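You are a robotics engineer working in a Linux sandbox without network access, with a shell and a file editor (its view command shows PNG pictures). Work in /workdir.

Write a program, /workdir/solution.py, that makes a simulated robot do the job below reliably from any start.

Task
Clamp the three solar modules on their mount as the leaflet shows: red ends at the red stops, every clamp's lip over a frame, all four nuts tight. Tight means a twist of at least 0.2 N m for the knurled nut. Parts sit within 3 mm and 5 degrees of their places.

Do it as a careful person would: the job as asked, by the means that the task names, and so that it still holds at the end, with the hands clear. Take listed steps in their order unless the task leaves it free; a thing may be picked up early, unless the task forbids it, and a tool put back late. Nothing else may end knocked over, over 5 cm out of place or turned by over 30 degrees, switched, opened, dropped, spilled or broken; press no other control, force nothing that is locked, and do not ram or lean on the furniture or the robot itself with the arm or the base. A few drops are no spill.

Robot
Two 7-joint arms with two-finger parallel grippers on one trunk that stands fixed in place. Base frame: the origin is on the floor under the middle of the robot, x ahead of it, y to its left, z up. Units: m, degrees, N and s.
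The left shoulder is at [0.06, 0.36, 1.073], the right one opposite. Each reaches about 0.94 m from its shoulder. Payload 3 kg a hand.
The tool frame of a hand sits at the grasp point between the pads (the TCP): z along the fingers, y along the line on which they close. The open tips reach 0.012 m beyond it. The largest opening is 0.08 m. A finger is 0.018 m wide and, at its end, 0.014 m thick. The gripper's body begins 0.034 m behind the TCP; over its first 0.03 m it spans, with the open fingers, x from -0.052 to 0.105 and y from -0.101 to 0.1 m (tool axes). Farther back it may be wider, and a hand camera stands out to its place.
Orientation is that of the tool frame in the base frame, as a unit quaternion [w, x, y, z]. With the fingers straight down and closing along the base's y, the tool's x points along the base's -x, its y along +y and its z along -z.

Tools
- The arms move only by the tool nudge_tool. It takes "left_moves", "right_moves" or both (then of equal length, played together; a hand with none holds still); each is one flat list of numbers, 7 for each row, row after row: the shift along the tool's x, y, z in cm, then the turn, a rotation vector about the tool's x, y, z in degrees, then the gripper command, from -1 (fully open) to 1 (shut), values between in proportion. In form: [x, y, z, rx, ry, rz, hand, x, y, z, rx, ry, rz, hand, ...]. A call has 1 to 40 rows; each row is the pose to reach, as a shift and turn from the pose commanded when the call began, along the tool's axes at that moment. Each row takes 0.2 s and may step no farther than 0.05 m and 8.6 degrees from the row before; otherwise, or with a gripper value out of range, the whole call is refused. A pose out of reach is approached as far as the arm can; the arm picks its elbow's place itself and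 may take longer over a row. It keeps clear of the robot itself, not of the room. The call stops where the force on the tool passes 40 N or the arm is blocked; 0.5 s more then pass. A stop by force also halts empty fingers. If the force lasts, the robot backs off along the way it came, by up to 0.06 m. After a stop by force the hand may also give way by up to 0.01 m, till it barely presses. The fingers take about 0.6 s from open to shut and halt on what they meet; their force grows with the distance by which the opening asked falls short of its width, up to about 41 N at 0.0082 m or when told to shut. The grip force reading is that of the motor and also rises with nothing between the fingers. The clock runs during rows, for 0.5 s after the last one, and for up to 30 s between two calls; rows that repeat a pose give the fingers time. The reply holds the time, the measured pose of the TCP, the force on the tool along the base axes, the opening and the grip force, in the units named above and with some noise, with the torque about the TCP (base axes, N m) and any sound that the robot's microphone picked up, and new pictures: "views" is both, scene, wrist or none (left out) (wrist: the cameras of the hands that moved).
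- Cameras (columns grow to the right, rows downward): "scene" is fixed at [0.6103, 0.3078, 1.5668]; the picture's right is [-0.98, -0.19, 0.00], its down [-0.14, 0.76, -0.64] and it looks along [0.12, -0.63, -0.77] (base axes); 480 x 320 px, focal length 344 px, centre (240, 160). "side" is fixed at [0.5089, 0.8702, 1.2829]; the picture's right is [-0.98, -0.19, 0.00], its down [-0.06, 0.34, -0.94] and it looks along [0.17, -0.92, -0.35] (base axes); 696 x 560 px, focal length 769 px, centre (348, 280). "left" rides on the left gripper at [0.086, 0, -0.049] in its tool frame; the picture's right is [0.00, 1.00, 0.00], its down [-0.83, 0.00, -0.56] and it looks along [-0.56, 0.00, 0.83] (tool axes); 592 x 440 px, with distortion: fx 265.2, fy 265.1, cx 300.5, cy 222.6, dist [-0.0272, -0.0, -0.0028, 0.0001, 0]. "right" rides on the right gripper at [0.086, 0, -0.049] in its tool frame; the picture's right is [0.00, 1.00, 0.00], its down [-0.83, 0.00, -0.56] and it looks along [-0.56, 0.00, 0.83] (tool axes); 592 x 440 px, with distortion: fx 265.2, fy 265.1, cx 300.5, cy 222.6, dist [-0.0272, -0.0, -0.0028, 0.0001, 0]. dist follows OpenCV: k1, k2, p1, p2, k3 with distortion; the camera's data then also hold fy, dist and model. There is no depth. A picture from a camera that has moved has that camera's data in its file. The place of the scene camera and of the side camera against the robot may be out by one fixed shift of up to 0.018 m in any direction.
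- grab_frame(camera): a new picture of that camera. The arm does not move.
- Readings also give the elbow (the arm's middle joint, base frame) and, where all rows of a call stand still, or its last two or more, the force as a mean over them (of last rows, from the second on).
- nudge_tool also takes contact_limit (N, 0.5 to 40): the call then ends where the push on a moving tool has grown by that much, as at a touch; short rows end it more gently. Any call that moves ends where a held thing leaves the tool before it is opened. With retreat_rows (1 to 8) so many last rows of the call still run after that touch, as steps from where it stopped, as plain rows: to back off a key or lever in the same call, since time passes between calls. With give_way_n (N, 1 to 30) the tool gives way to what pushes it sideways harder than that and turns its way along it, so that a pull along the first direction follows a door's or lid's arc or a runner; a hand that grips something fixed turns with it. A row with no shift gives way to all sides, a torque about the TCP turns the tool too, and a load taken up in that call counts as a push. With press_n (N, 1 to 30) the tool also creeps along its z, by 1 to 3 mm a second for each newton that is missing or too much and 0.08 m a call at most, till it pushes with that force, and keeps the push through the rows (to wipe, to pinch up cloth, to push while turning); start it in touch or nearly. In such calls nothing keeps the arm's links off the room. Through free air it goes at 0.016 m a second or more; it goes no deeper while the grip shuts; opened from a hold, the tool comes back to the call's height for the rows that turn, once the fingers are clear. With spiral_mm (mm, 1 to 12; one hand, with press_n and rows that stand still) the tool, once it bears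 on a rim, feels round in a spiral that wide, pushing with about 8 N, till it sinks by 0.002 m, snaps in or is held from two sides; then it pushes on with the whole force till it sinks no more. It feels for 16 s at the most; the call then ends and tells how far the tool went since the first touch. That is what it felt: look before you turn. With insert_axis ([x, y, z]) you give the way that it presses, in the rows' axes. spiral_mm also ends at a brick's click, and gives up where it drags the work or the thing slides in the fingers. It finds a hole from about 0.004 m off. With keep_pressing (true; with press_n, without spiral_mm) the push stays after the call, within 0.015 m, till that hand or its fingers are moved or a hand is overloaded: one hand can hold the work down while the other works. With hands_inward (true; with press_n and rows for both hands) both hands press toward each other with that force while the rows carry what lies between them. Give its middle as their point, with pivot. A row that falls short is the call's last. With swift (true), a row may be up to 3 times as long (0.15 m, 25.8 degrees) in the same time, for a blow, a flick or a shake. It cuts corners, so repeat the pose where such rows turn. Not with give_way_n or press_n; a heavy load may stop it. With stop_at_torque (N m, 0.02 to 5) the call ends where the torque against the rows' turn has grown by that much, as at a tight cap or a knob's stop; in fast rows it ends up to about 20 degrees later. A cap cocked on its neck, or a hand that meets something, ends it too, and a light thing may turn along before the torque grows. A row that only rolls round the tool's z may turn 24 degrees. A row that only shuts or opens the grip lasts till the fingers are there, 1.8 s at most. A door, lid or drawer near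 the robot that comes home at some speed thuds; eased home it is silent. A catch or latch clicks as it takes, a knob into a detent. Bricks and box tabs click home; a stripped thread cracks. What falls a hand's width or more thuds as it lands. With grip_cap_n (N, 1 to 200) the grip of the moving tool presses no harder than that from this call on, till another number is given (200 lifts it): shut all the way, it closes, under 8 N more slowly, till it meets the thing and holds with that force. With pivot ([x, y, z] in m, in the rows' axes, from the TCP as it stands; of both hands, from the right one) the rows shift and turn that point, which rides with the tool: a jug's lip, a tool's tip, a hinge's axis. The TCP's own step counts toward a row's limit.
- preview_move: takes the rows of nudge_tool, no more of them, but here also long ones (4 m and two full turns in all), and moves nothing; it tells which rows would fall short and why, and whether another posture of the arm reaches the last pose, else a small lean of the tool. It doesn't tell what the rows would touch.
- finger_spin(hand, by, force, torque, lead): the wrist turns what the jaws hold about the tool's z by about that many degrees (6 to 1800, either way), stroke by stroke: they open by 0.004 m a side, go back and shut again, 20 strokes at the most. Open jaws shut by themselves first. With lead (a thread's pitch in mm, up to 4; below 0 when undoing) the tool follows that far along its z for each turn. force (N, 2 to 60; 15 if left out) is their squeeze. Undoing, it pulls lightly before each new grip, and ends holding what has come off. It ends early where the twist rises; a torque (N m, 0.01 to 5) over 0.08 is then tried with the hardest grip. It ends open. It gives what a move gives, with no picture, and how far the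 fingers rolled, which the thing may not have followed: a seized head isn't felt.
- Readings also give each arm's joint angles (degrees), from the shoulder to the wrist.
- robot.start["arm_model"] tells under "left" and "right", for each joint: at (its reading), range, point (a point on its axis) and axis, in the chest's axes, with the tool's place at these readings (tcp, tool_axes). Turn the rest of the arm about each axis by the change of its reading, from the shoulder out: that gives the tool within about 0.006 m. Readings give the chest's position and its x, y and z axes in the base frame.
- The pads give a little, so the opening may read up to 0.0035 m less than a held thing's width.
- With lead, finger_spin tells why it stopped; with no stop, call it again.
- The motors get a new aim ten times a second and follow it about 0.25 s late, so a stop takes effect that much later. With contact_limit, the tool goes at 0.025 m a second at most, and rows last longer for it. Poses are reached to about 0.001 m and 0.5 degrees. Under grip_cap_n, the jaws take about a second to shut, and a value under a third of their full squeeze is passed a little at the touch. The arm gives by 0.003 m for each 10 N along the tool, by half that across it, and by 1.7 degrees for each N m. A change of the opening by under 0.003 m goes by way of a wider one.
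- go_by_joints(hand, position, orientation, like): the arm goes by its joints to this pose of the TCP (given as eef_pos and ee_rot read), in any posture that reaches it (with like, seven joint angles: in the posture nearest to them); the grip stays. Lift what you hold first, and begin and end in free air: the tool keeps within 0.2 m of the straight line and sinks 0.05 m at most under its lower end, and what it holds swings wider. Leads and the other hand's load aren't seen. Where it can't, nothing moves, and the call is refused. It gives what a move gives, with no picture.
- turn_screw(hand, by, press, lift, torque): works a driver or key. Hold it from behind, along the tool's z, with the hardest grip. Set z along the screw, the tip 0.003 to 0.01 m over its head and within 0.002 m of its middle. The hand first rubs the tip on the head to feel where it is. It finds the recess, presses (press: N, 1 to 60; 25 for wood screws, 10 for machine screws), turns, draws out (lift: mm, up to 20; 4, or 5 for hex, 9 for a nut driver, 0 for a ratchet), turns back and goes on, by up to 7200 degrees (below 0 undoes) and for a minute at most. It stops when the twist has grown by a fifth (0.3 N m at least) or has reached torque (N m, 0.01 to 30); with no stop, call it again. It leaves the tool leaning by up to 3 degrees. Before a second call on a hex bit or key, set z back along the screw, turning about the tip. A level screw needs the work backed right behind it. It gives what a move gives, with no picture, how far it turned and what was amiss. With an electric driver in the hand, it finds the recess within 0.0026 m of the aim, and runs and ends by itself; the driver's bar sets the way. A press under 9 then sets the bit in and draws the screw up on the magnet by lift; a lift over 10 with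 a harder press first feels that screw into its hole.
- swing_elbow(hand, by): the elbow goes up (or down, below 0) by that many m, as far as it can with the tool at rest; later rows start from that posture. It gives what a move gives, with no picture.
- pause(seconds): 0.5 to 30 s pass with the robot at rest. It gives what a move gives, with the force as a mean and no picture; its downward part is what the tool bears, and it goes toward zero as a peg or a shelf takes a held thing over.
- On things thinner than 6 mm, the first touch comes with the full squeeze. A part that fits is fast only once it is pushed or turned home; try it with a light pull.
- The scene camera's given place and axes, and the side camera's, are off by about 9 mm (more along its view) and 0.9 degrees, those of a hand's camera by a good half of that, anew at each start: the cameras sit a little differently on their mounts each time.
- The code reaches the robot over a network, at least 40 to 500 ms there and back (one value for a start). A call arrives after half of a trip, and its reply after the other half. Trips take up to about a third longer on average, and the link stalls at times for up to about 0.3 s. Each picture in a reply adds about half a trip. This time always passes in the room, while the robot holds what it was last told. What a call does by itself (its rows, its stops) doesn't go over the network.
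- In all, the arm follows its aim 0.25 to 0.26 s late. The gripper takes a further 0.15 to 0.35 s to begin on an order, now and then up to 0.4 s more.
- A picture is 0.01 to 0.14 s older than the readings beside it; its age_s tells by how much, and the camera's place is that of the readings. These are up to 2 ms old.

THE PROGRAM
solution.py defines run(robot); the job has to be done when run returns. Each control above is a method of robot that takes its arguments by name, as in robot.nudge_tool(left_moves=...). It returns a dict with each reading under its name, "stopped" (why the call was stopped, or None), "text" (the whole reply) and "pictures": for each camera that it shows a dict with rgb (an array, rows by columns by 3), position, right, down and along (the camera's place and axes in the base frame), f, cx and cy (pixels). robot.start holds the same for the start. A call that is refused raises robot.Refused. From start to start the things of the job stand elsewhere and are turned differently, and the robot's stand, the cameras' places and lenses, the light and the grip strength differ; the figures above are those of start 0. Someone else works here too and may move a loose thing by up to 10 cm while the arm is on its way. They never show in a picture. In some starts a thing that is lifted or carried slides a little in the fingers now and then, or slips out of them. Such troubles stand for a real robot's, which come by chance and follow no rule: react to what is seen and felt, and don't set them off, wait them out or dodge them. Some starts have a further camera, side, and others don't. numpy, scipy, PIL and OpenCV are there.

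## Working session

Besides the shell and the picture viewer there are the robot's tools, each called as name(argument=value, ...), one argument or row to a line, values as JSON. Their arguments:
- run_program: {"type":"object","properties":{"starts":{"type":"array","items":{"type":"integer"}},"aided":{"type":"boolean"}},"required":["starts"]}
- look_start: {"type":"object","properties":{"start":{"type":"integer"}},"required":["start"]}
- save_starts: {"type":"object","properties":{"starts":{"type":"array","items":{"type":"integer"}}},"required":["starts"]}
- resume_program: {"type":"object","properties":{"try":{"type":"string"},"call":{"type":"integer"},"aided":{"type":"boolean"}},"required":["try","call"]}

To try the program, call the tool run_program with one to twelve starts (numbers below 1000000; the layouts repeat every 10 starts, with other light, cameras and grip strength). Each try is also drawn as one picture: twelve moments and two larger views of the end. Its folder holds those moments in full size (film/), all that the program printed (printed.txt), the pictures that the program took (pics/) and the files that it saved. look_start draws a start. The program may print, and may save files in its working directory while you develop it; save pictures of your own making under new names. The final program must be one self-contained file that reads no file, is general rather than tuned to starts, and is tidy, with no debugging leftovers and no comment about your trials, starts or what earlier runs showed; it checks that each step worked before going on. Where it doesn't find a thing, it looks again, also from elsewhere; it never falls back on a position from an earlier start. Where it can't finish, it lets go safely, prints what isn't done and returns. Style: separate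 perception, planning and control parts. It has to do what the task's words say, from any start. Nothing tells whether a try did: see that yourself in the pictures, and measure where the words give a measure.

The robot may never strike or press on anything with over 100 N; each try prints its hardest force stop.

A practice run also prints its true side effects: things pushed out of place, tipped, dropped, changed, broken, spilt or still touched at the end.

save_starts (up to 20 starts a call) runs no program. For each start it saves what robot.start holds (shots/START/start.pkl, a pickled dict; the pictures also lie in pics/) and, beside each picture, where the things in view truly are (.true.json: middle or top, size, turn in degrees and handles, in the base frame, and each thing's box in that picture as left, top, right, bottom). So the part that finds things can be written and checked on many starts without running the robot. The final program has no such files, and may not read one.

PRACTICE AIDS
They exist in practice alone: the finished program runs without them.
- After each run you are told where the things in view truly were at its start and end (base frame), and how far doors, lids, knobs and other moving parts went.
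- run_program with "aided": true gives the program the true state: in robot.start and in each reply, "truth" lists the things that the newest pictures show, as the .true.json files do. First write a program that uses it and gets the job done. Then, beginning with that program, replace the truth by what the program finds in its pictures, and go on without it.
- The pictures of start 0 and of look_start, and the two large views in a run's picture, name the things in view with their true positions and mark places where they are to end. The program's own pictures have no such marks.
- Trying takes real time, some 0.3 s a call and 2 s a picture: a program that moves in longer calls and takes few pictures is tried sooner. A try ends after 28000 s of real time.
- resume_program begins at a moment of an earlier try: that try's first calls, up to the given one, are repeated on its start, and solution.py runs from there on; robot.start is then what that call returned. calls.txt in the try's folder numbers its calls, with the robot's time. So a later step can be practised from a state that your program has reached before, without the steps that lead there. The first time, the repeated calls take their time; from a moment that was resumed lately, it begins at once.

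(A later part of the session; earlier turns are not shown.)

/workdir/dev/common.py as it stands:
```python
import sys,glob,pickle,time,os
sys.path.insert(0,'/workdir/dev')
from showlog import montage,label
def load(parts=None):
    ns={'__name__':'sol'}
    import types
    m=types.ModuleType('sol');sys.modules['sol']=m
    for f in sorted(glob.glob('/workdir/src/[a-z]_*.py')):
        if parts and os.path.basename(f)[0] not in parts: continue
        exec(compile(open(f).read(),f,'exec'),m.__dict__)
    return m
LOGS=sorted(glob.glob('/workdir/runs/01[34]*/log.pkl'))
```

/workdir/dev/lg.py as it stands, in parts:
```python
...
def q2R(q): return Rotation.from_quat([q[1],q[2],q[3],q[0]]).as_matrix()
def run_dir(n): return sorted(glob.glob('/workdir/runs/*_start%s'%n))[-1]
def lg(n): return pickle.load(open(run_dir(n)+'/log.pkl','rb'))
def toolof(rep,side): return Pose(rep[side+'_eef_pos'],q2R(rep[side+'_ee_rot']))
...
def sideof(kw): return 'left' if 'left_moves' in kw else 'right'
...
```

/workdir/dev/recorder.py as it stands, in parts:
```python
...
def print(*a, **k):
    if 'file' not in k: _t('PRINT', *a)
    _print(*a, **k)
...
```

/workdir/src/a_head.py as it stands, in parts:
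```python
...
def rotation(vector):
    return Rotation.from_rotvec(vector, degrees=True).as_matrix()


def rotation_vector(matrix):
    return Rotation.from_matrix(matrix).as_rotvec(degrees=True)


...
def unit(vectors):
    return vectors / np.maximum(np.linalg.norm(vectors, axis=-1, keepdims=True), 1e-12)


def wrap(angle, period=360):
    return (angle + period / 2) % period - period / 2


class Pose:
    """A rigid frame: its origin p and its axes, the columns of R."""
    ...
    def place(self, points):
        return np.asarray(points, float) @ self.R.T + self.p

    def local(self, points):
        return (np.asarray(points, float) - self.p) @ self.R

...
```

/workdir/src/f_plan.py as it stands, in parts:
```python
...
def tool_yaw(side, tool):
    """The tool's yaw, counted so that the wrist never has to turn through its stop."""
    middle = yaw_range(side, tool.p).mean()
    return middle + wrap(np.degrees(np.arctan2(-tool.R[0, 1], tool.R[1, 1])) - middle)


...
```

View /workdir/view/a.png

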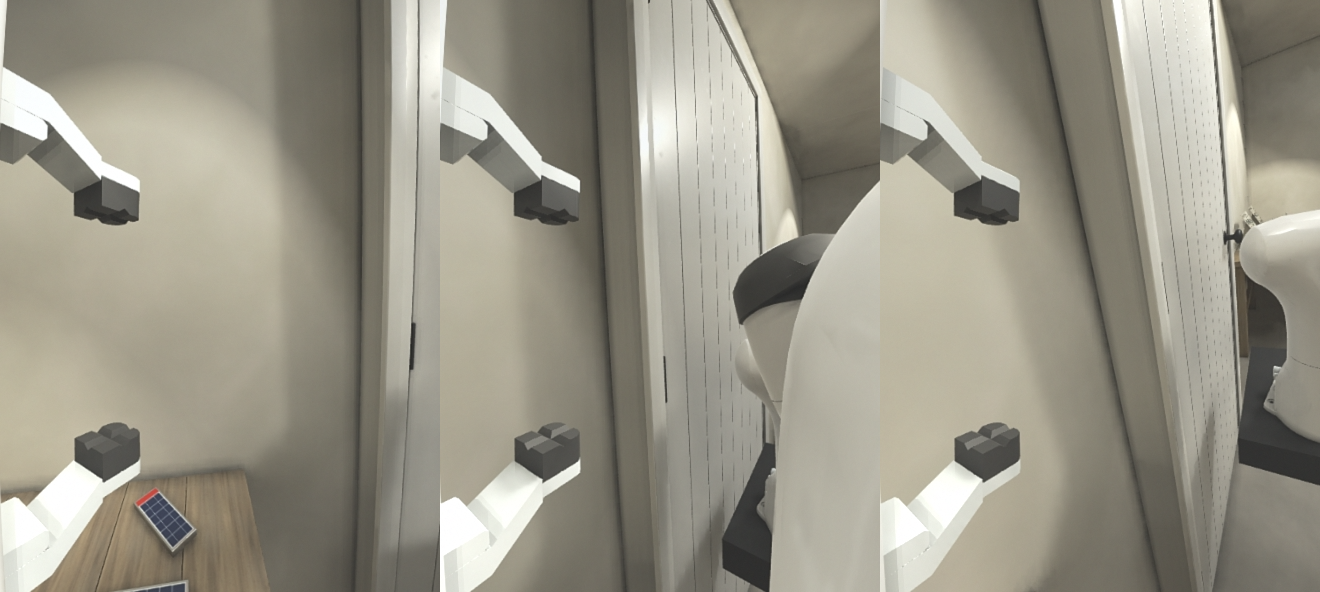

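```bash
cd /workdir && python -c "
import json,numpy as np,glob
fs=sorted(glob.glob('runs/017_start107/pics/*right.json'))[1:]
C=[json.load(open(f)) for f in fs]
def ray(c,u,v):
    x,y=v,439-u
    d=np.array(c['right'])*(x-c['cx'])/c['f']+np.array(c['down'])*(y-c['cy'])/c['f']+np.array(c['along'])
    return np.array(c['position'])[:2],d[:2]/np.linalg.norm(d[:2])
for name,us in (('wall junction',(361,161,206)),('front edge',(386,202,263)),('door edge',(416,219,285))):
    A=[];b=[]
    for c,u in zip(C,us):
        p,d=ray(c,u,230);n=np.array([-d[1],d[0]]);A.append(n);b.append(n@p)
    s=np.linalg.lstsq(A,b,rcond=None);print(name,s[0].round(3),(np.array(A)@s[0]-b).round(4))
"
```

```text
wall junction [ 0.234 -0.686] [-0.0001  0.0002 -0.0001]
front edge [ 0.257 -0.578] [-0.0021  0.0045 -0.0026]
door edge [ 0.219 -0.564] [ 0.0002 -0.0004  0.0002]
```

```bash
cd /workdir/dev && cat > t_ik.py <<'E'
from lg import *
np.set_printoptions(linewidth=200,suppress=True,precision=1)
class Model:
    def __init__(s,m,chest):
        s.at=np.array(m['at']);s.pt=np.array(m['point'])+chest;s.ax=unit(np.array(m['axis']));s.tool=Pose(np.array(m['tcp'])+chest,Rotation.from_matrix(np.array(m['tool_axes']).T).as_matrix());s.range=np.array(m['range'])
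    def fk(s,q):
        T=Pose();P=[];A=[]
        Rs=Rotation.from_rotvec(s.ax*(q-s.at)[:,None],degrees=True).as_matrix()
        for p,a,R in zip(s.pt,s.ax,Rs):
            P.append(T.place(p));A.append(T.R@a);T=T@Pose(p-R@p,R)
        return T@s.tool,np.array(P),np.array(A)
    def jac(s,q):
        T,P,A=s.fk(q);return T,np.vstack([np.cross(A,T.p-P).T,A.T]),P,A
    def step(s,q,goal,W=np.ones(7)):
        for _ in range(3):
            T,J,_,_=s.jac(q);e=np.r_[goal.p-T.p,np.radians(rotation_vector(goal.R@T.R.T))]
            q=q+np.degrees(W*(J.T@np.linalg.solve((J*W)@J.T+1e-6*np.eye(6),e)))
        return q
def rowsof(kw,prev,side='right'):
    r=np.array(kw[side+'_moves']).reshape(-1,7);t=toolof(prev,side)
    return [t@Pose(x[:3]/100,rotation(x[3:6])) for x in r]
if __name__=='__main__':
  X=lg(int(sys.argv[1]));L=X['log'];M=Model(L[0][1]['arm_model']['right'],np.array([0,0,1.073]))
  for i in range(int(sys.argv[2]),int(sys.argv[3])):
    kw,rep=L[i]
    if 'right_moves' not in kw or rep['stopped']: continue
    q0=np.array(L[i-1][1]['right_joint angles']);q=q0.copy();rows=rowsof(kw,L[i-1][1])
    for g in rows: q=M.step(q,g)
    q1=np.array(rep['right_joint angles'])
    if len(rows)>2: print(i,len(rows),q1,'dq3 %.1f pred %.1f'%(q1[2]-q0[2],q[2]-q0[2]),'yaw %.0f'%tool_yaw('right',toolof(rep,'right')), (M.fk(q1)[0].p-toolof(rep,'right').p)*1000)
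E
python t_ik.py 107 1 61
```

```text
Traceback (most recent call last):
  File "/workdir/dev/t_ik.py", line 23, in <module>
    X=lg(int(sys.argv[1]));L=X['log'];M=Model(L[0][1]['arm_model']['right'],np.array([0,0,1.073]))
  File "/workdir/dev/lg.py", line 5, in lg
    def lg(n): return pickle.load(open(run_dir(n)+'/log.pkl','rb'))
                                  ~~~~^^^^^^^^^^^^^^^^^^^^^^^^^^^^
FileNotFoundError: [Errno 2] No such file or directory: '/workdir/runs/017_start107/log.pkl'
```

```bash
cd /workdir/dev && sed -i "s#def run_dir(n): return sorted(glob.glob('/workdir/runs/\*_start%s'%n))\[-1\]#def run_dir(n): return os.path.dirname(sorted(glob.glob('/workdir/runs/*_start%s/log.pkl'%n))[-1])#" lg.py && python t_ik.py 107 1 61
```

```text
2 10 [ -3.1   3.1  12.7 122.6  -0.9  54.4  10.1] dq3 10.0 pred 10.7 yaw 0 [ 0.  -0.3  0.1]
4 10 [-13.2  25.2   3.1 105.2  -1.3  64.    0.5] dq3 -9.6 pred -9.3 yaw -10 [0.3 0.1 0.5]
6 7 [-11.1  42.7   2.8  77.6  -2.1  65.8   1.9] dq3 -0.3 pred -0.0 yaw -10 [0.3 0.5 0. ]
8 14 [ -4.6  43.   17.6  83.3 -14.9  56.2 -48.3] dq3 14.8 pred 15.3 yaw 65 [-0.2 -1.   0.3]
10 13 [ 6.3 51.9  6.7 66.1 -3.7 70.4 12.4] dq3 -10.9 pred -10.7 yaw -0 [ 0.1 -0.3 -0. ]
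12 13 [15.6 44.  -3.1 79.3  2.6 57.  77.2] dq3 -9.8 pred -11.4 yaw -65 [-0.3 -0.3 -0.8]
14 13 [ 3.5 34.1 10.2 93.9 -1.4 71.2 13.3] dq3 13.3 pred 13.6 yaw 0 [0.  0.1 0.4]
16 10 [19.7 40.2 15.5 82.6 -6.8 70.1 20.6] dq3 5.3 pred 5.8 yaw 15 [-0.  -0.2 -0.9]
18 6 [ 16.7  43.   13.8  82.9 -13.3  47.9   9.6] dq3 -1.7 pred -1.4 yaw 25 [ 0.2 -0.1  0.9]
20 9 [ 11.   27.7   0.6 117.5 -15.8  15.1  26.2] dq3 -13.2 pred -13.1 yaw -0 [-0.5  0.5 -0.5]
22 10 [-15.9  32.3   8.4 110.7  -7.4  37.3  -5.1] dq3 7.8 pred 6.9 yaw 2 [-0.  -0.7  0.1]
24 11 [-15.1  37.6   7.4 109.5  -8.2  33.2  -4.6] dq3 -1.0 pred -0.8 yaw 2 [-0.1 -0.3 -0.7]
25 3 [-15.1  37.7   7.5 109.1  -8.1  34.   -4.7] dq3 0.1 pred 0.0 yaw 2 [-0.1  0.5 -0.3]
26 3 [-15.1  37.7   7.5 109.4  -8.3  33.2  -4.9] dq3 0.0 pred -0.1 yaw 3 [ 0.4 -0.4  0.4]
27 3 [-15.1  37.9   7.5 108.8  -8.1  34.1  -4.7] dq3 0.0 pred -0.1 yaw 2 [-0.1  0.4 -0.3]
28 3 [-15.1  37.6   7.4 109.5  -8.2  33.2  -4.6] dq3 -0.1 pred -0.1 yaw 2 [-0.1 -0.5 -0.4]
29 10 [-14.2  42.    6.4 108.1  -9.1  30.3  -4.1] dq3 -1.0 pred -0.7 yaw 3 [-0.6 -0.7 -0.6]
30 3 [-14.3  42.    6.5 108.1  -9.1  30.3  -4.2] dq3 0.1 pred 0.0 yaw 3 [-0.5 -0.1 -0.6]
32 7 [-15.2  32.4   7.8 110.2  -7.3  38.1  -5.3] dq3 1.4 pred 1.6 yaw 3 [-0.2 -0.8 -0.3]
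33 28 [ -14.1   59.7   34.9   69.9  -34.5   60.4 -143.1] dq3 27.1 pred 28.3 yaw 167 [ 0.5 -0.5  0.9]
34 4 [ -11.8   63.1   36.    64.   -36.3   63.2 -155.7] dq3 1.1 pred 1.4 yaw 180 [ 0.6 -0.9  0.2]
36 10 [ -10.6   67.    34.6   62.   -36.7   61.3 -155.4] dq3 -1.4 pred -1.1 yaw 180 [ 0.3 -0.3  0.9]
37 3 [ -11.1   66.9   34.9   62.6  -36.6   60.8 -155.6] dq3 0.3 pred 0.1 yaw 180 [ 0.1 -0.1 -0.4]
38 3 [ -10.9   66.6   34.5   63.1  -37.1   60.3 -155.1] dq3 -0.4 pred -0.2 yaw 180 [ 0.1 -0.3 -0.5]
39 3 [ -10.9   67.    34.9   62.3  -36.6   60.9 -156.1] dq3 0.4 pred 0.2 yaw 180 [-0.1  0.8  0.6]
40 3 [ -10.5   67.1   34.5   62.   -36.7   61.1 -155.5] dq3 -0.4 pred -0.2 yaw 180 [-0.3  0.5 -0.4]
42 3 [ -11.3   68.6   36.    61.6  -38.8   60.8 -155. ] dq3 0.0 pred -0.0 yaw 180 [0.1 0.6 0.5]
43 7 [ -12.6   63.6   37.3   64.   -37.3   63.7 -155.1] dq3 1.3 pred 1.6 yaw 180 [ 0.2 -0.4 -0.2]
45 10 [  13.3   70.5   30.4   45.8  -30.5   69.6 -101.1] dq3 -6.9 pred -5.6 yaw 137 [ 0.2 -0.2 -0. ]
47 12 [  14.    74.7   29.1   44.5  -31.1   66.1 -101.2] dq3 -1.4 pred -1.0 yaw 137 [ 0.2 -0.5 -0.4]
48 3 [  14.1   74.9   29.3   44.   -30.8   66.8 -101.5] dq3 0.2 pred 0.1 yaw 137 [-0.5  0.2 -1. ]
49 3 [  13.9   74.3   29.1   45.2  -31.1   65.9 -101. ] dq3 -0.2 pred -0.1 yaw 137 [-0.2 -0.2 -0.1]
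50 10 [  16.1   80.7   28.3   37.7  -30.5   66.4 -102.7] dq3 -0.8 pred -0.6 yaw 137 [-0.4  0.6 -0.7]
51 3 [  16.    80.6   28.3   37.7  -30.5   66.3 -102.7] dq3 0.0 pred 0.0 yaw 137 [ 1.1 -0.4  0.8]
53 7 [  13.4   70.1   29.4   46.4  -29.5   69.2 -101.4] dq3 1.1 pred 1.7 yaw 137 [ 0.2 -0.7 -0.9]
54 13 [ -19.    60.7   36.2   69.   -36.1   61.2 -159.7] dq3 6.8 pred 5.7 yaw 180 [ 0.   0.3 -0.7]
56 10 [ -17.7   64.9   34.7   66.7  -36.8   59.3 -160.5] dq3 -1.5 pred -1.3 yaw 180 [-0.3  0.8 -0.4]
58 3 [ -18.2   66.7   35.9   65.8  -38.8   59.3 -159.9] dq3 0.0 pred -0.0 yaw 180 [-0.1  0.3  0.1]
59 7 [ -19.3   61.8   37.4   67.6  -37.1   62.5 -160.1] dq3 1.5 pred 1.8 yaw 180 [ 0.  -0.5 -0.4]
```

```bash
cd /workdir && for n in 100 101 102 103 104 105 111; do echo == $n; grep -n -B4 -E "PRINT (a |the fing|.*go home)" runs/015_start$n/trace.txt | grep -v find_parts | cut -c1-210 | sed -e 's/stopped in row//; s/(right hand): the force on the tool//' ; done
```

```text
== 100
24-  78  209.1 lower_into_seat True off [1.0, -0.3, -0.2] 
25-  81  214.8 placed_part solar module 0.90 [0.4, 0.3, 0.0] mm [0.0, 0.0, 0.2] deg 
26-  81  214.8 next_move solar module 3: right solar module [0.7237, -0.6092, 0.7532] yaw -17.8 tilt 0.0 -> tool yaw -18 lean 18 skew 0 off -45 open 63 cost 33  
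27-  83  220.6 next_move solar module 3 (again): right solar module [0.7241, -0.609, 0.7535] yaw -17.8 tilt 0.0 -> tool yaw -18 lean 18 skew 0 off -45 open 63 cost 33  
28:  90  238.9 PRINT the fingers did not close on a solar module
== 101
29-  91  229.6 next_move solar module 3: right solar module [0.75, -0.5856, 0.7544] yaw 61.4 tilt 0.0 -> tool yaw 61 lean 0 skew 0 off 24 open 77 cost 1  
30-  93  234.2 next_move solar module 3 (again): right solar module [0.7499, -0.5852, 0.7545] yaw 61.2 tilt 0.0 -> tool yaw 61 lean 0 skew 0 off 24 open 77 cost 0  
31- 101  251.2 held_part solar module 0.88 [0.2, 0.2, -0.5] mm [0.0, -0.0, 0.1] deg 
32- 102  251.2    call {} [0.7628, -0.5659, 0.8372] F [0.0, -0.1, 0.2] o 0.0  7 (right hand): the held thing left the tool; the commanded pose is now the measured one []
33: 102  254.2 PRINT a solar module slipped out of the fingers
== 102
51- 148  308.3 next_move end clamp 1: right end clamp [0.6879, -0.2145, 0.7577] yaw 2.1 tilt 0.0 -> tool yaw 2 lean 0 skew 0 off 0 open 42 cost 8  
52- 150  313.3 next_move end clamp 1 (again): right end clamp [0.688, -0.2149, 0.7576] yaw 2.0 tilt 0.0 -> tool yaw 2 lean 0 skew 0 off 0 open 42 cost 6  
53- 158  326.7 held_part end clamp 0.52 [0.2, 0.0, -0.5] mm [0.2, 0.8, -0.1] deg 
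54- 159  326.7    call {} [0.6868, -0.2149, 0.8347] F [0.0, 0.2, -0.2] o 0.0  7 (right hand): the held thing left the tool; the commanded pose is now the measured one []
55: 159  328.9 PRINT a end clamp slipped out of the fingers
--
80- 286  579.0    call {'contact_limit': 6} [0.79, -0.1924, 0.8149] F [-0.1, 0.2, 0.2] o 0.0236  5  changed by as much as was asked; the commanded pose now l []
81- 287  580.6    call {'press_n': 5, 'spiral_mm': 3, 'insert_axis': [-0.00205626656728378, 0.0019403642729179304, 0.9999960033691601]} [0.79, -0.1924, 0.8149] F [-0.3, 0.0, 0.3] o 0.0236  2 (righ
82- 288  584.8    call {'press_n': 5, 'spiral_mm': 3, 'insert_axis': [-5.795120508531816e-05, 0.001998317416735109, 0.9999980016825832]} [0.79, -0.1924, 0.8149] F [0.3, -0.7, 0.7] o 0.0236  2 (rig
83- 288  588.6 lower_into_seat False off [0.3, 0.1, 3.6] 
84: 288  588.6 PRINT knurled nut 3 did not go home
== 103
61- 184  470.2 lower_into_seat True off [-0.0, 1.2, 0.4] 
62- 187  475.0 placed_part mid clamp 0.92 [0.3, 0.4, 0.9] mm [-0.9, 0.0, -0.4] deg 
63- 187  475.0 next_move end clamp 2: right end clamp [0.623, -0.1984, 0.7576] yaw 70.9 tilt 0.0 -> tool yaw 71 lean 0 skew 0 off 0 open 50 cost 0  
64- 189  478.6 next_move end clamp 2 (again): right end clamp [0.6236, -0.1987, 0.7575] yaw 70.9 tilt 0.0 -> tool yaw 71 lean 0 skew 0 off 0 open 50 cost 0  
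65: 197  495.2 PRINT the fingers did not close on a end clamp
== 104
53- 161  383.9 placed_part mid clamp 0.90 [0.9, -0.2, 0.7] mm [0.1, 0.2, 0.5] deg 
54- 161  383.9 next_move end clamp 2: right end clamp [0.677, -0.0134, 0.758] yaw -153.3 tilt 0.0 -> tool yaw 27 lean 0 skew 0 off 0 open 50 cost 1  
56- 163  388.8 next_move end clamp 2 (again): right end clamp [0.6769, -0.0134, 0.7579] yaw -153.3 tilt 0.0 -> tool yaw 27 lean 0 skew 0 off 0 open 50 cost 0  
57: 170  404.9 PRINT the fingers did not close on a end clamp
--
64- 209  493.4    call {'contact_limit': 6} [0.7907, -0.1183, 0.7961] F [-1.2, -0.1, 0.6] o 0.0277  13  changed by as much as was asked; the commanded pose now  
65- 210  496.8    call {'press_n': 5, 'spiral_mm': 3, 'insert_axis': [-0.001412426556815708, 0.001414424331294938, 0.999998002225521]} [0.7891, -0.1168, 0.7959] F [1.9, 0.9, 3.5] o 0.0277  []
66- 211  514.2    call {'press_n': 5, 'spiral_mm': 3, 'insert_axis': [-0.0066692048417188055, 0.012936698513768606, 0.9998940761592419]} [0.7895, -0.1168, 0.7957] F [0.5, 0.0, 0.1] o 0.0277  2 (ri
67- 211  523.0 lower_into_seat False off [-0.3, 0.5, 5.0] 
68: 211  523.0 PRINT end clamp 2 did not go home
== 105
6-  22   43.8 next_move solar module 2: right solar module [0.7442, -0.5682, 0.7539] yaw -112.4 tilt 0.0 -> tool yaw 68 lean 0 skew 0 off -24 open 77 cost 1  (3.2s)
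7-  24   68.8 next_move solar module 2 (again): right solar module [0.7443, -0.568, 0.754] yaw -112.3 tilt 0.0 -> tool yaw 68 lean 0 skew 0 off -24 open 77 cost 0  
8-  33   85.6 held_part solar module 0.90 [0.3, 0.2, -0.2] mm [0.1, 0.0, 0.2] deg 
9-  34   85.6    call {} [0.7518, -0.5467, 0.8358] F [0.1, 0.2, -0.1] o 0.0001  7 (right hand): the held thing left the tool; the commanded pose is now the measured one []
10:  34   87.8 PRINT a solar module slipped out of the fingers
--
27- 105  244.7 calibrate [0.7899, -0.2299, 0.77] yaw 0.0 tilt 0.0 share 0.76 error [-0.83, -4.37, 6.01, -0.36, 0.22, 0.01] 
28- 108  254.1 next_move solar module 3 (again): left solar module [0.8473, 0.0433, 0.7538] yaw -16.4 tilt 0.0 -> tool yaw -176 lean 36 skew 20 off 20 open 80 cost 40 RELAY [0.7699, 0.0261, 0.754] yaw -16.4 til
29- 116  270.7 held_part solar module 0.42 [0.5, 0.9, -0.1] mm [1.1, -0.6, -1.6] deg 
30- 117  270.7    call {} [0.8656, 0.035, 0.8351] F [0.3, 0.1, 0.3] o 0.0  7 (left hand): the held thing left the tool; the commanded pose is now the measured one []
31: 117  273.1 PRINT a solar module slipped out of the fingers
== 111
61- 179  387.9 placed_part mid clamp 0.90 [0.3, -0.9, 1.1] mm [-0.2, -0.3, 0.0] deg 
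62- 179  387.9 next_move end clamp 2: right end clamp [0.5639, -0.2816, 0.7575] yaw -123.8 tilt 0.0 -> tool yaw 56 lean 0 skew 0 off 0 open 50 cost 1  
64- 181  391.6 next_move end clamp 2 (again): right end clamp [0.5637, -0.2809, 0.7576] yaw -124.1 tilt 0.0 -> tool yaw 56 lean 0 skew 0 off 0 open 50 cost 0  
65: 188  404.4 PRINT the fingers did not close on a end clamp
```

```bash
cd /workdir/dev && cat > t_ev.py <<'E'
from lg import *
np.set_printoptions(linewidth=220,suppress=True,precision=4)
def show(n,a,b,kind,r=0.16):
    L=lg(n)['log'];last=None
    for i in range(a,b+1):
        kw,rep=L[i];s=sideof(kw);t=toolof(rep,s)
        tr=[(x['name'][:3],x['centre'],x['yaw'],x.get('tilt')) for x in rep.get('truth',[]) if kind in x['name'] and np.linalg.norm(np.array(x['centre'][:2])-t.p[:2])<r]
        print(i,rep['clock'],t.p,'%.0f'%tool_yaw(s,t),'o',rep[s+'_opening'],'F',rep[s+'_ft_force'],'P' if rep['pictures'] else '','STOP' if rep['stopped'] else '',tr if tr!=last and tr else '');last=tr or last
if __name__=='__main__':
  for a in sys.argv[1:]:
    n,x,y,k=a.split(',');print('==',a);show(int(n),int(x),int(y),k)
E
python t_ev.py 100,82,92,sol 103,188,199,end 104,162,172,end 111,180,190,end 102,280,290,nut 104,204,213,end | cut -c1-260
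```

```text
== 100,82,92,sol
82 220.6 [ 0.6801 -0.5946  0.8355] -18 o 0.0625 F [0.4, 0.8, 0.0] P  [('sol', [0.724, -0.609, 0.747], -108.0, 0)]
83 227.5 [ 0.6808 -0.5958  0.7934] -18 o 0.0625 F [0.1, -0.2, 0.4]   [('sol', [0.725, -0.519, 0.747], -110.0, 0)]
84 229.0 [ 0.6813 -0.5949  0.792 ] -18 o 0.0625 F [1.1, 0.8, 0.4]   
85 230.5 [ 0.6798 -0.5956  0.7931] -18 o 0.0625 F [-0.3, -0.6, 0.0]   
86 232.2 [ 0.682  -0.5951  0.7922] -18 o 0.0625 F [0.2, 0.9, -0.5]   
87 233.7 [ 0.6812 -0.5947  0.793 ] -18 o 0.0625 F [0.9, -0.1, -0.1]   
88 236.6 [ 0.6804 -0.5953  0.7578] -17 o 0.0625 F [0.6, -0.2, -0.1]   
89 238.9 [ 0.6803 -0.5954  0.7579] -17 o 0.0001 F [0.1, 0.2, 0.2]   
90 241.0 [ 0.6804 -0.5953  0.7579] -17 o 0.006 F [0.4, 0.7, -0.4]   
91 243.3 [ 0.6805 -0.595   0.8359] -17 o 0.006 F [0.8, -0.5, -0.1]   
92 245.9 [ 0.644  -0.4739  0.9155] -25 o 0.0798 F [0.1, -0.1, 0.7]   
== 103,188,199,end
188 478.6 [ 0.6257 -0.1987  0.8349] 71 o 0.0496 F [0.4, -0.7, 0.1] P  [('end', [0.625, -0.195, 0.749], 71.0, 0)]
189 481.7 [ 0.6235 -0.1987  0.8359] 71 o 0.0496 F [0.1, 0.1, 0.0]   
190 484.6 [ 0.6217 -0.1989  0.7968] 71 o 0.0496 F [-0.7, -0.3, 0.2]   
191 485.9 [ 0.6244 -0.1991  0.7958] 71 o 0.0496 F [0.1, 0.6, 0.2]   
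192 487.4 [ 0.6232 -0.1987  0.7956] 71 o 0.0496 F [-0.8, -0.4, -0.5]   
193 488.8 [ 0.623  -0.1986  0.7944] 71 o 0.0496 F [0.3, 1.5, 0.0]   [('end', [0.675, -0.229, 0.749], 72.0, 0)]
194 490.1 [ 0.6238 -0.1987  0.7962] 71 o 0.0496 F [-0.5, 0.5, -0.3]   
195 492.8 [ 0.6239 -0.1989  0.7608] 71 o 0.0496 F [-0.8, 0.0, 0.7]   
196 495.2 [ 0.6239 -0.1989  0.7608] 71 o 0.0 F [0.9, 0.0, 0.4]   
197 496.9 [ 0.6239 -0.199   0.7608] 71 o 0.006 F [0.2, 0.4, 0.8]   
198 499.1 [ 0.6232 -0.1987  0.8356] 71 o 0.006 F [-0.5, 0.4, -0.4]   
199 503.2 [ 0.6439 -0.4243  0.9147] -25 o 0.0798 F [1.0, 0.2, 0.1]   
== 104,162,172,end
162 388.8 [ 0.6773 -0.0135  0.8359] 26 o 0.0498 F [0.6, 0.2, 0.3] P  [('end', [0.674, -0.015, 0.749], -153.0, 0)]
163 394.6 [ 0.6769 -0.0135  0.7954] 27 o 0.0498 F [-0.2, 0.0, -0.6]   
164 395.9 [ 0.6773 -0.0126  0.7964] 27 o 0.0498 F [0.7, 0.9, 0.0]   
165 397.3 [ 0.6768 -0.0135  0.7954] 26 o 0.0498 F [0.2, 0.1, 0.5]   
166 398.7 [ 0.6769 -0.0134  0.7965] 27 o 0.0498 F [1.2, -0.4, 0.1]   [('end', [0.577, -0.019, 0.749], -163.0, 0)]
167 400.1 [ 0.6769 -0.0135  0.7954] 27 o 0.0498 F [0.2, -0.1, 0.0]   
168 402.7 [ 0.6771 -0.0138  0.7613] 26 o 0.0498 F [0.5, 0.0, -0.4]   
169 404.9 [ 0.6771 -0.0138  0.7614] 26 o 0.0 F [0.5, -0.4, 0.9]   
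170 406.8 [ 0.6771 -0.0138  0.7614] 26 o 0.0058 F [-0.3, -1.8, 0.3]   
171 409.0 [ 0.6768 -0.0142  0.8357] 26 o 0.0058 F [0.3, 0.4, -0.8]   
172 413.5 [ 0.643  -0.4707  0.9148] -25 o 0.08 F [-0.5, -0.3, -0.3]   
== 111,180,190,end
180 391.6 [ 0.5634 -0.2801  0.8365] 56 o 0.0499 F [0.0, 0.3, 0.7] P  [('end', [0.561, -0.284, 0.749], -124.0, 0)]
181 395.6 [ 0.5638 -0.2828  0.7959] 56 o 0.0499 F [0.4, 0.4, 0.4]   
182 396.7 [ 0.5645 -0.2806  0.7954] 56 o 0.0499 F [0.5, -0.4, 0.5]   
183 397.8 [ 0.5629 -0.2808  0.7952] 56 o 0.0499 F [0.0, -0.1, 0.9]   
184 399.0 [ 0.5633 -0.2808  0.7957] 56 o 0.0499 F [-0.4, 0.4, -0.1]   
185 400.1 [ 0.564  -0.2811  0.7958] 56 o 0.0499 F [0.5, -1.0, 0.6]   
186 402.7 [ 0.5641 -0.2807  0.7606] 56 o 0.0499 F [-0.4, 0.2, 0.0]   [('end', [0.559, -0.36, 0.749], -125.0, 0)]
187 404.4 [ 0.564  -0.2807  0.7605] 56 o 0.0 F [0.3, 0.0, -1.8]   
188 405.8 [ 0.564  -0.2807  0.7605] 56 o 0.0058 F [0.3, 0.4, 0.2]   
189 407.7 [ 0.5648 -0.2811  0.8364] 56 o 0.0058 F [-0.1, 0.2, -0.3]   
190 411.3 [ 0.644  -0.4737  0.9154] -25 o 0.0798 F [0.0, -0.7, 0.0]   
== 102,280,290,nut
280 572.6 [ 0.6114 -0.3796  0.8353] -22 o 0.0236 F [0.1, 0.0, -0.3]   [('knu', [0.696, -0.271, 0.748], -2.0, 0), ('knu', [0.625, -0.295, 0.748], -111.0, 0), ('knu', [0.612, -0.379, 0.826], 51.0, 0)]
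281 575.4 [ 0.7911 -0.192   0.8358] 3 o 0.0236 F [-0.2, 0.4, -0.9]   [('knu', [0.696, -0.271, 0.748], -2.0, 0), ('knu', [0.791, -0.192, 0.827], 77.0, 0), ('knu', [0.79, -0.268, 0.796], 58.0, 0)]
282 576.2 [ 0.791  -0.1921  0.8356] 3 o 0.0236 F [0.7, 0.1, -0.6] P  [('knu', [0.696, -0.271, 0.748], -2.0, 0), ('knu', [0.791, -0.192, 0.826], 77.0, 0), ('knu', [0.79, -0.268, 0.796], 58.0, 0)]
283 577.8 [ 0.7896 -0.1928  0.8234] 4 o 0.0236 F [-0.4, -0.1, 0.4]   [('knu', [0.696, -0.271, 0.748], -2.0, 0), ('knu', [0.79, -0.193, 0.814], 77.0, 0), ('knu', [0.79, -0.268, 0.796], 58.0, 0)]
284 579.0 [ 0.7897 -0.1927  0.8235] 4 o 0.0236 F [-0.3, -0.2, -0.6]   
285 580.6 [ 0.79   -0.1924  0.8149] 3 o 0.0236 F [-0.1, 0.2, 0.2]  STOP [('knu', [0.696, -0.271, 0.748], -2.0, 0), ('knu', [0.79, -0.193, 0.802], 78.0, 0), ('knu', [0.79, -0.268, 0.796], 58.0, 0)]
286 584.8 [ 0.79   -0.1924  0.8149] 3 o 0.0236 F [-0.3, 0.0, 0.3]  STOP [('knu', [0.696, -0.271, 0.748], -2.0, 0), ('knu', [0.79, -0.192, 0.802], 78.0, 0), ('knu', [0.79, -0.268, 0.796], 58.0, 0)]
287 588.6 [ 0.79   -0.1924  0.8149] 3 o 0.0236 F [0.3, -0.7, 0.7]  STOP 
288 590.5 [ 0.7902 -0.1924  0.835 ] 3 o 0.0236 F [-0.1, 0.6, 0.0]   [('knu', [0.696, -0.271, 0.748], -2.0, 0), ('knu', [0.79, -0.192, 0.822], 78.0, 0), ('knu', [0.79, -0.268, 0.796], 58.0, 0)]
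289 592.6 [ 0.6489 -0.1943  0.8362] 3 o 0.0236 F [0.9, 0.7, -1.1]   [('knu', [0.696, -0.271, 0.748], -2.0, 0), ('knu', [0.625, -0.295, 0.748], -111.0, 0), ('knu', [0.649, -0.194, 0.823], 78.0, 0), ('knu', [0.79, -0.268, 0.796], 58.0, 0)]
290 593.3 [ 0.6491 -0.1943  0.8361] 3 o 0.0236 F [0.1, -0.7, -0.6] P  
== 104,204,213,end
204 489.2 [ 0.7896 -0.1173  0.8268] 90 o 0.0277 F [-0.8, -0.4, 0.8]   [('end', [0.79, -0.121, 0.815], -89.0, 0), ('end', [0.676, -0.204, 0.749], 87.0, 0)]
205 490.6 [ 0.7896 -0.117   0.8266] 90 o 0.0277 F [0.6, -0.6, -0.5]   [('end', [0.79, -0.12, 0.815], -90.0, 0), ('end', [0.676, -0.204, 0.749], 87.0, 0)]
206 492.0 [ 0.7896 -0.117   0.8266] 90 o 0.0277 F [0.6, 0.5, -1.0]   
207 493.4 [ 0.7896 -0.117   0.8266] 90 o 0.0277 F [-0.4, -0.7, -0.3]   
208 496.8 [ 0.7907 -0.1183  0.7961] 90 o 0.0277 F [-1.2, -0.1, 0.6]  STOP [('end', [0.791, -0.122, 0.785], -90.0, 0), ('end', [0.676, -0.204, 0.749], 87.0, 0)]
209 514.2 [ 0.7891 -0.1168  0.7959] 86 o 0.0277 F [1.9, 0.9, 3.5]   [('end', [0.789, -0.12, 0.784], -94.0, 1), ('end', [0.676, -0.204, 0.749], 87.0, 0)]
210 523.0 [ 0.7895 -0.1168  0.7957] 85 o 0.0277 F [0.5, 0.0, 0.1]  STOP [('end', [0.789, -0.12, 0.784], -95.0, 1), ('end', [0.676, -0.204, 0.749], 87.0, 0)]
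211 525.1 [ 0.7891 -0.1164  0.8359] 85 o 0.0277 F [0.8, 0.4, -0.6]   [('end', [0.789, -0.12, 0.824], -95.0, 1), ('end', [0.676, -0.204, 0.749], 87.0, 0)]
212 527.2 [ 0.7501 -0.0147  0.8351] 85 o 0.0277 F [-0.3, -0.4, -0.4]   [('end', [0.75, -0.018, 0.823], -95.0, 0)]
213 528.2 [ 0.7501 -0.0148  0.835 ] 85 o 0.0277 F [0.2, 0.2, -0.2] P  
```

```bash
cd /workdir/dev && cat > t_slide.py <<'E'
from lg import *
np.set_printoptions(linewidth=220,suppress=True,precision=1)
def held_truth(rep,s):
    t=toolof(rep,s);o=rep[s+'_opening']
    c=[x for x in rep.get('truth',[]) if np.linalg.norm(t.local(x['centre'])*[0.3,1,1])<0.028 and 'leaf' not in x['name']]
    if not c or rep[s+'_finger_force']<15: return None
    x=min(c,key=lambda x:np.linalg.norm(t.local(x['centre'])))
    return x['name'],t.local(x['centre'])*1000,wrap(x['yaw']-tool_yaw(s,t)),x.get('tilt')
if __name__=='__main__':
 for n in map(int,sys.argv[1:]):
  L=lg(n)['log'];last=None;cnt=0
  for i,(kw,rep) in enumerate(L):
    s=sideof(kw);h=held_truth(rep,s)
    if h and last and h[0]==last[0] and not ('nut' in h[0] and np.linalg.norm(np.array(rep[s+'_eef_pos'])[[0,2]]-[0.79,0.805])<0.008):
        if np.linalg.norm(h[1]-last[1])>1.9 or abs((h[3] or 0)-(last[3] or 0))>2:
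            print(n,i,'%.0fs'%rep['clock'],h[0],last[1],'->',h[1],'tilt',last[3],h[3],'TCP z %.3f -> %.3f'%(L[i-1][1][s+'_eef_pos'][2],rep[s+'_eef_pos'][2]),'stop' if rep['stopped'] else '')
    last=h
E
python t_slide.py 100 101 102 103 104 105 106 107 108 109 110 111; python t_ev.py 104,206,210,sol 101,99,103,sol 102,157,160,end 105,32,35,sol 105,115,118,sol| cut -c1-260
```

```text
101 486 1014s knurled nut [1.1 0.2 9.2] -> [ 1.3 -0.1  9.1] tilt 0 3 TCP z 0.824 -> 0.817 stop
102 285 581s knurled nut [-0.3 -0.3  9.5] -> [ 0.  -0.6 12.9] tilt 0 0 TCP z 0.824 -> 0.815 stop
103 232 584s end clamp [ 3.7 -0.3 10.9] -> [ 3.6 -0.1 12.9] tilt 0 0 TCP z 0.837 -> 0.835 
105 67 168s solar module [24.3 -0.  10. ] -> [23.5  0.3 11.8] tilt 0 4 TCP z 0.837 -> 0.796 
105 72 175s solar module [23.7  0.1 11.9] -> [24.5  0.1 10.7] tilt 4 0 TCP z 0.798 -> 0.788 
105 256 563s end clamp [-4.8 -0.2 12.2] -> [-4.5 -0.3 14.4] tilt 0 6 TCP z 0.761 -> 0.834 
106 114 264s solar module [-31.3   0.1  17.3] -> [-30.8  -0.5  19.2] tilt 0 2 TCP z 0.837 -> 0.834 
== 104,206,210,sol
206 492.0 [ 0.7896 -0.117   0.8266] 90 o 0.0277 F [0.6, 0.5, -1.0]   [('sol', [0.79, -0.155, 0.777], -90.0, 0), ('sol', [0.791, -0.23, 0.777], 90.0, 0)]
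207 493.4 [ 0.7896 -0.117   0.8266] 90 o 0.0277 F [-0.4, -0.7, -0.3]   
208 496.8 [ 0.7907 -0.1183  0.7961] 90 o 0.0277 F [-1.2, -0.1, 0.6]  STOP 
209 514.2 [ 0.7891 -0.1168  0.7959] 86 o 0.0277 F [1.9, 0.9, 3.5]   [('sol', [0.791, -0.154, 0.777], -90.0, 0), ('sol', [0.791, -0.23, 0.777], 90.0, 0)]
210 523.0 [ 0.7895 -0.1168  0.7957] 85 o 0.0277 F [0.5, 0.0, 0.1]  STOP [('sol', [0.791, -0.155, 0.777], -90.0, 0), ('sol', [0.791, -0.23, 0.777], 90.0, 0)]
== 101,99,103,sol
99 250.3 [ 0.7621 -0.5651  0.7569] 61 o 0.0543 F [-0.9, 0.5, 0.7]   [('sol', [0.751, -0.586, 0.747], -29.0, 0)]
100 251.2 [ 0.7621 -0.5651  0.7568] 61 o 0.0543 F [-0.5, -0.3, 0.8] P  
101 254.2 [ 0.7628 -0.5659  0.8372] 61 o 0.0 F [0.0, -0.1, 0.2]  STOP [('sol', [0.762, -0.581, 0.747], -28.0, 0)]
102 256.1 [ 0.7628 -0.566   0.8372] 61 o 0.0612 F [-1.0, -0.5, 0.3]   
103 260.1 [ 0.6437 -0.4715  0.9152] -25 o 0.0801 F [-0.3, -0.5, 0.1]   
== 102,157,160,end
157 326.7 [ 0.6876 -0.2149  0.7617] 2 o 0.0275 F [0.4, -0.2, -0.4] P  [('end', [0.791, -0.12, 0.779], -90.0, 0), ('end', [0.691, -0.215, 0.749], 2.0, 0)]
158 328.9 [ 0.6868 -0.2149  0.8347] 2 o 0.0 F [0.0, 0.2, -0.2]  STOP [('end', [0.791, -0.12, 0.779], -90.0, 0), ('end', [0.69, -0.216, 0.749], 6.0, 0)]
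159 330.4 [ 0.6868 -0.2149  0.8347] 2 o 0.0344 F [-0.2, 0.4, 0.2]   
160 333.4 [ 0.6446 -0.4723  0.9154] -25 o 0.0799 F [0.3, -0.4, 0.0]   
== 105,32,35,sol
32 85.6 [ 0.7535 -0.546   0.7562] 68 o 0.0546 F [-0.6, -0.9, 0.4] P  [('sol', [0.795, -0.431, 0.747], -106.0, 0), ('sol', [0.744, -0.568, 0.747], 158.0, 0)]
33 87.8 [ 0.7518 -0.5467  0.8358] 68 o 0.0001 F [0.1, 0.2, -0.1]  STOP [('sol', [0.795, -0.431, 0.747], -106.0, 0), ('sol', [0.744, -0.567, 0.747], 158.0, 0)]
34 89.7 [ 0.7519 -0.5468  0.8358] 68 o 0.0608 F [0.3, 0.2, 0.5]   
35 93.8 [ 0.644  -0.4709  0.9157] -25 o 0.0797 F [-0.6, -0.7, -1.5]   
== 105,115,118,sol
115 270.7 [0.8665 0.0358 0.7596] -176 o 0.0549 F [0.8, 0.1, 2.9] P  [('sol', [0.858, 0.035, 0.747], -84.0, 0)]
116 273.1 [0.8656 0.035  0.8351] -176 o 0.0 F [0.3, 0.1, 0.3]  STOP [('sol', [0.858, 0.036, 0.747], -86.0, 0)]
117 274.9 [0.8651 0.0352 0.835 ] -176 o 0.0617 F [-0.2, -0.7, -0.4]   
118 279.2 [ 0.5902 -0.2307  0.8766] -160 o 0.0797 F [-1.2, 0.0, 0.5]   
```

```bash
cd /workdir && for n in 101 104 110 111 100; do echo == $n; grep -h -E "tighten_nut|run_nut_down" runs/015_start$n/trace.txt | cut -c1-250 ; done
```

```text
== 101
 288  670.9 run_nut_down off [0.1, -1.2, 3.7] yaw 103 
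 360  767.1 tighten_nut False grip 27.4 [0.23, 0.23, 0.21, 0.07, 0.04, 0.13, 0.16, 0.09, 0.1, 0.09, 0.12, 0.23, 0.16, 0.12, 0.0, 0.09, 0.24, 0.19, 0.05, 0.11, 0.0, 0.29] 
 390  869.1 run_nut_down off [-0.3, -0.0, 0.7] yaw 91 
 462  966.6 tighten_nut False grip 28.0 [0.26, 0.21, 0.07, 0.1, 0.14, 0.29, 0.14, 0.19, 0.06, 0.02, 0.26, 0.24, 0.15, 0.1, -0.01, 0.22, 0.18, 0.2, 0.01, 0.03, 0.25, 0.25] 
 502 1083.9 run_nut_down off [-0.1, 0.3, 0.3] yaw 86 
 574 1180.7 tighten_nut False grip 28.2 [0.08, 0.04, 0.24, 0.17, 0.17, -0.01, 0.07, 0.18, 0.24, 0.09, 0.05, 0.08, 0.3, 0.2, 0.18, 0.08, -0.09, 0.27, 0.23, 0.17, 0.06, 0.03] 
 611 1291.9 run_nut_down off [-0.5, -2.9, -0.5] yaw 88 
 683 1387.5 tighten_nut False grip 28.2 [0.17, 0.11, 0.07, -0.07, 0.3, 0.08, 0.11, 0.02, -0.01, 0.27, 0.17, 0.08, 0.04, -0.01, 0.21, 0.17, 0.12, 0.07, -0.03, 0.15, 0.18, 0.22] 
== 104
 319  812.9 run_nut_down off [0.1, -0.1, 0.6] yaw 46 
 391  910.9 tighten_nut False grip 23.0 [0.2, 0.19, 0.06, -0.04, 0.14, 0.23, 0.11, 0.07, 0.0, 0.08, 0.25, 0.12, 0.15, 0.08, 0.11, 0.14, 0.19, 0.09, 0.04, -0.04, 0.18, 0.14] 
 428 1023.1 run_nut_down off [-0.2, 1.1, 2.3] yaw 102 
 500 1121.6 tighten_nut False grip 23.3 [0.01, 0.02, 0.12, 0.24, 0.14, 0.06, 0.01, 0.12, 0.22, 0.14, 0.08, 0.01, 0.13, 0.14, 0.17, 0.12, 0.03, 0.14, 0.18, 0.13, 0.1, 0.02] 
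 529 1222.2 run_nut_down off [0.2, 0.5, 1.7] yaw 87 
 601 1320.2 tighten_nut False grip 23.0 [0.06, 0.17, 0.18, 0.14, 0.07, 0.05, 0.19, 0.11, 0.1, 0.01, 0.12, 0.22, 0.19, 0.16, 0.07, 0.07, 0.2, 0.16, 0.04, 0.04, 0.06, 0.21] 
 638 1432.5 run_nut_down off [0.2, 0.3, 0.3] yaw 85 
 710 1531.7 tighten_nut False grip 23.7 [0.14, 0.07, 0.08, 0.19, 0.19, 0.12, 0.08, 0.06, 0.17, 0.07, 0.12, 0.06, 0.01, 0.21, 0.13, 0.11, 0.09, -0.01, 0.15, 0.2, 0.14, 0.09] 
== 110
 219  488.4 run_nut_down off [0.4, -1.6, 2.4] yaw 106 
 291  569.9 tighten_nut False grip 21.7 [0.18, 0.19, 0.13, 0.1, -0.03, 0.18, 0.17, 0.11, 0.06, -0.04, 0.19, 0.14, 0.13, 0.08, -0.01, 0.11, 0.13, 0.1, 0.07, 0.03, 0.18, 0.16] 
 324  670.9 run_nut_down off [-0.1, 0.1, 1.0] yaw 85 
 396  752.6 tighten_nut False grip 22.0 [0.14, 0.04, 0.04, -0.05, 0.22, 0.18, 0.06, 0.08, -0.01, 0.18, 0.13, 0.11, 0.05, -0.01, 0.17, 0.18, 0.05, 0.03, -0.06, 0.07, 0.21, 0.14] 
 427  847.7 run_nut_down off [0.1, 0.7, 0.9] yaw 65 
 499  930.3 tighten_nut False grip 22.0 [0.01, -0.02, 0.2, 0.14, 0.05, 0.05, -0.06, 0.13, 0.16, 0.11, 0.1, 0.02, 0.11, 0.16, 0.09, 0.07, -0.01, 0.1, 0.2, 0.14, 0.09, 0.06] 
 536 1032.5 run_nut_down off [0.0, -0.3, 1.5] yaw 100 
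 608 1115.6 tighten_nut False grip 22.0 [0.08, 0.2, 0.13, 0.12, 0.03, 0.06, 0.15, 0.15, 0.06, 0.08, 0.02, 0.25, 0.13, 0.03, 0.07, -0.04, 0.2, 0.21, 0.14, 0.09, -0.06, 0.24] 
== 111
 303  660.4 run_nut_down off [-0.3, 1.3, 1.7] yaw 90 
 375  741.3 tighten_nut False grip 25.3 [0.12, 0.01, 0.04, 0.1, 0.24, 0.17, 0.07, 0.01, 0.15, 0.22, 0.11, 0.07, 0.02, 0.13, 0.17, 0.11, 0.15, 0.04, 0.07, 0.2, 0.17, 0.11] 
 412  845.1 run_nut_down off [-0.2, 0.1, 2.0] yaw 102 
 484  926.0 tighten_nut False grip 25.4 [0.07, -0.08, 0.18, 0.19, 0.16, 0.09, 0.01, 0.25, 0.18, 0.14, 0.09, 0.04, 0.14, 0.17, 0.13, 0.17, -0.04, 0.13, 0.25, 0.11, 0.08, -0.03] 
 523 1033.8 run_nut_down off [-0.2, -0.8, 1.4] yaw 84 
 595 1113.0 tighten_nut False grip 25.2 [0.01, 0.18, 0.25, 0.21, 0.13, 0.03, 0.15, 0.24, 0.19, 0.15, 0.05, 0.17, 0.22, 0.21, 0.09, 0.05, 0.15, 0.26, 0.14, 0.13, 0.04, 0.08] 
 627 1210.6 run_nut_down off [-0.1, -0.1, 1.1] yaw 89 
 699 1292.2 tighten_nut False grip 24.8 [0.15, 0.11, -0.09, 0.22, 0.21, 0.17, 0.11, -0.01, 0.22, 0.25, 0.11, 0.09, -0.05, 0.27, 0.25, 0.14, 0.09, -0.01, 0.19, 0.25, 0.13, 0.09] 
== 100
 242  636.0 run_nut_down off [0.6, -0.6, 0.3] yaw 120 
 247  644.8 tighten_nut True grip 38.8 [0.31, 0.33, 0.32] 
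 280  753.7 run_nut_down off [-0.0, 0.3, 2.2] yaw 116 
 285  763.7 tighten_nut True grip 38.8 [0.28, 0.27, 0.33] 
 321  881.5 run_nut_down off [0.2, -0.5, -0.0] yaw 108 
 328  893.1 tighten_nut True grip 39.1 [0.29, 0.14, 0.05, 0.3, 0.38] 
 365 1007.2 run_nut_down off [-0.6, 0.8, 1.2] yaw 130 
 375 1023.3 tighten_nut True grip 38.5 [0.15, 0.31, 0.25, 0.18, -0.07, 0.24, 0.44, 0.27] 
```

```bash
cd /workdir/dev && cat > t_nut.py <<'E'
from lg import *
np.set_printoptions(linewidth=220,suppress=True,precision=1)
def show(n,a,b):
    L=lg(n)['log']
    for i in range(a,b+1):
        kw,rep=L[i];s=sideof(kw);t=toolof(rep,s)
        near=lambda k:[x for x in rep.get('truth',[]) if k in x['name'] and np.linalg.norm(np.array(x['centre'][:2])-t.p[:2])<0.012]
        nut,cl=near('nut'),near('clamp')
        print(i,'%.0f'%rep['clock'],(t.p*1000),'yaw %.1f'%tool_yaw(s,t),'o %.1f'%(rep[s+'_opening']*1000),'g',rep[s+'_finger_force'],'F',rep[s+'_ft_force'],'M',rep[s+'_moment'],'STOP' if rep['stopped'] else '','nut',[(x['yaw'],x['centre'][2]) for x in nut],'cl',[x['yaw'] for x in cl])
if __name__=='__main__': show(*map(int,sys.argv[1:]))
E
grep -n "tighten_nut\|run_nut_down" ../runs/015_start110/trace.txt | cut -c1-40
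```

```text
75: 219  488.4 run_nut_down off [0.4, -1
76: 291  569.9 tighten_nut False grip 21
87: 324  670.9 run_nut_down off [-0.1, 0
88: 396  752.6 tighten_nut False grip 22
98: 427  847.7 run_nut_down off [0.1, 0.
99: 499  930.3 tighten_nut False grip 22
109: 536 1032.5 run_nut_down off [0.0, -
110: 608 1115.6 tighten_nut False grip 2
```

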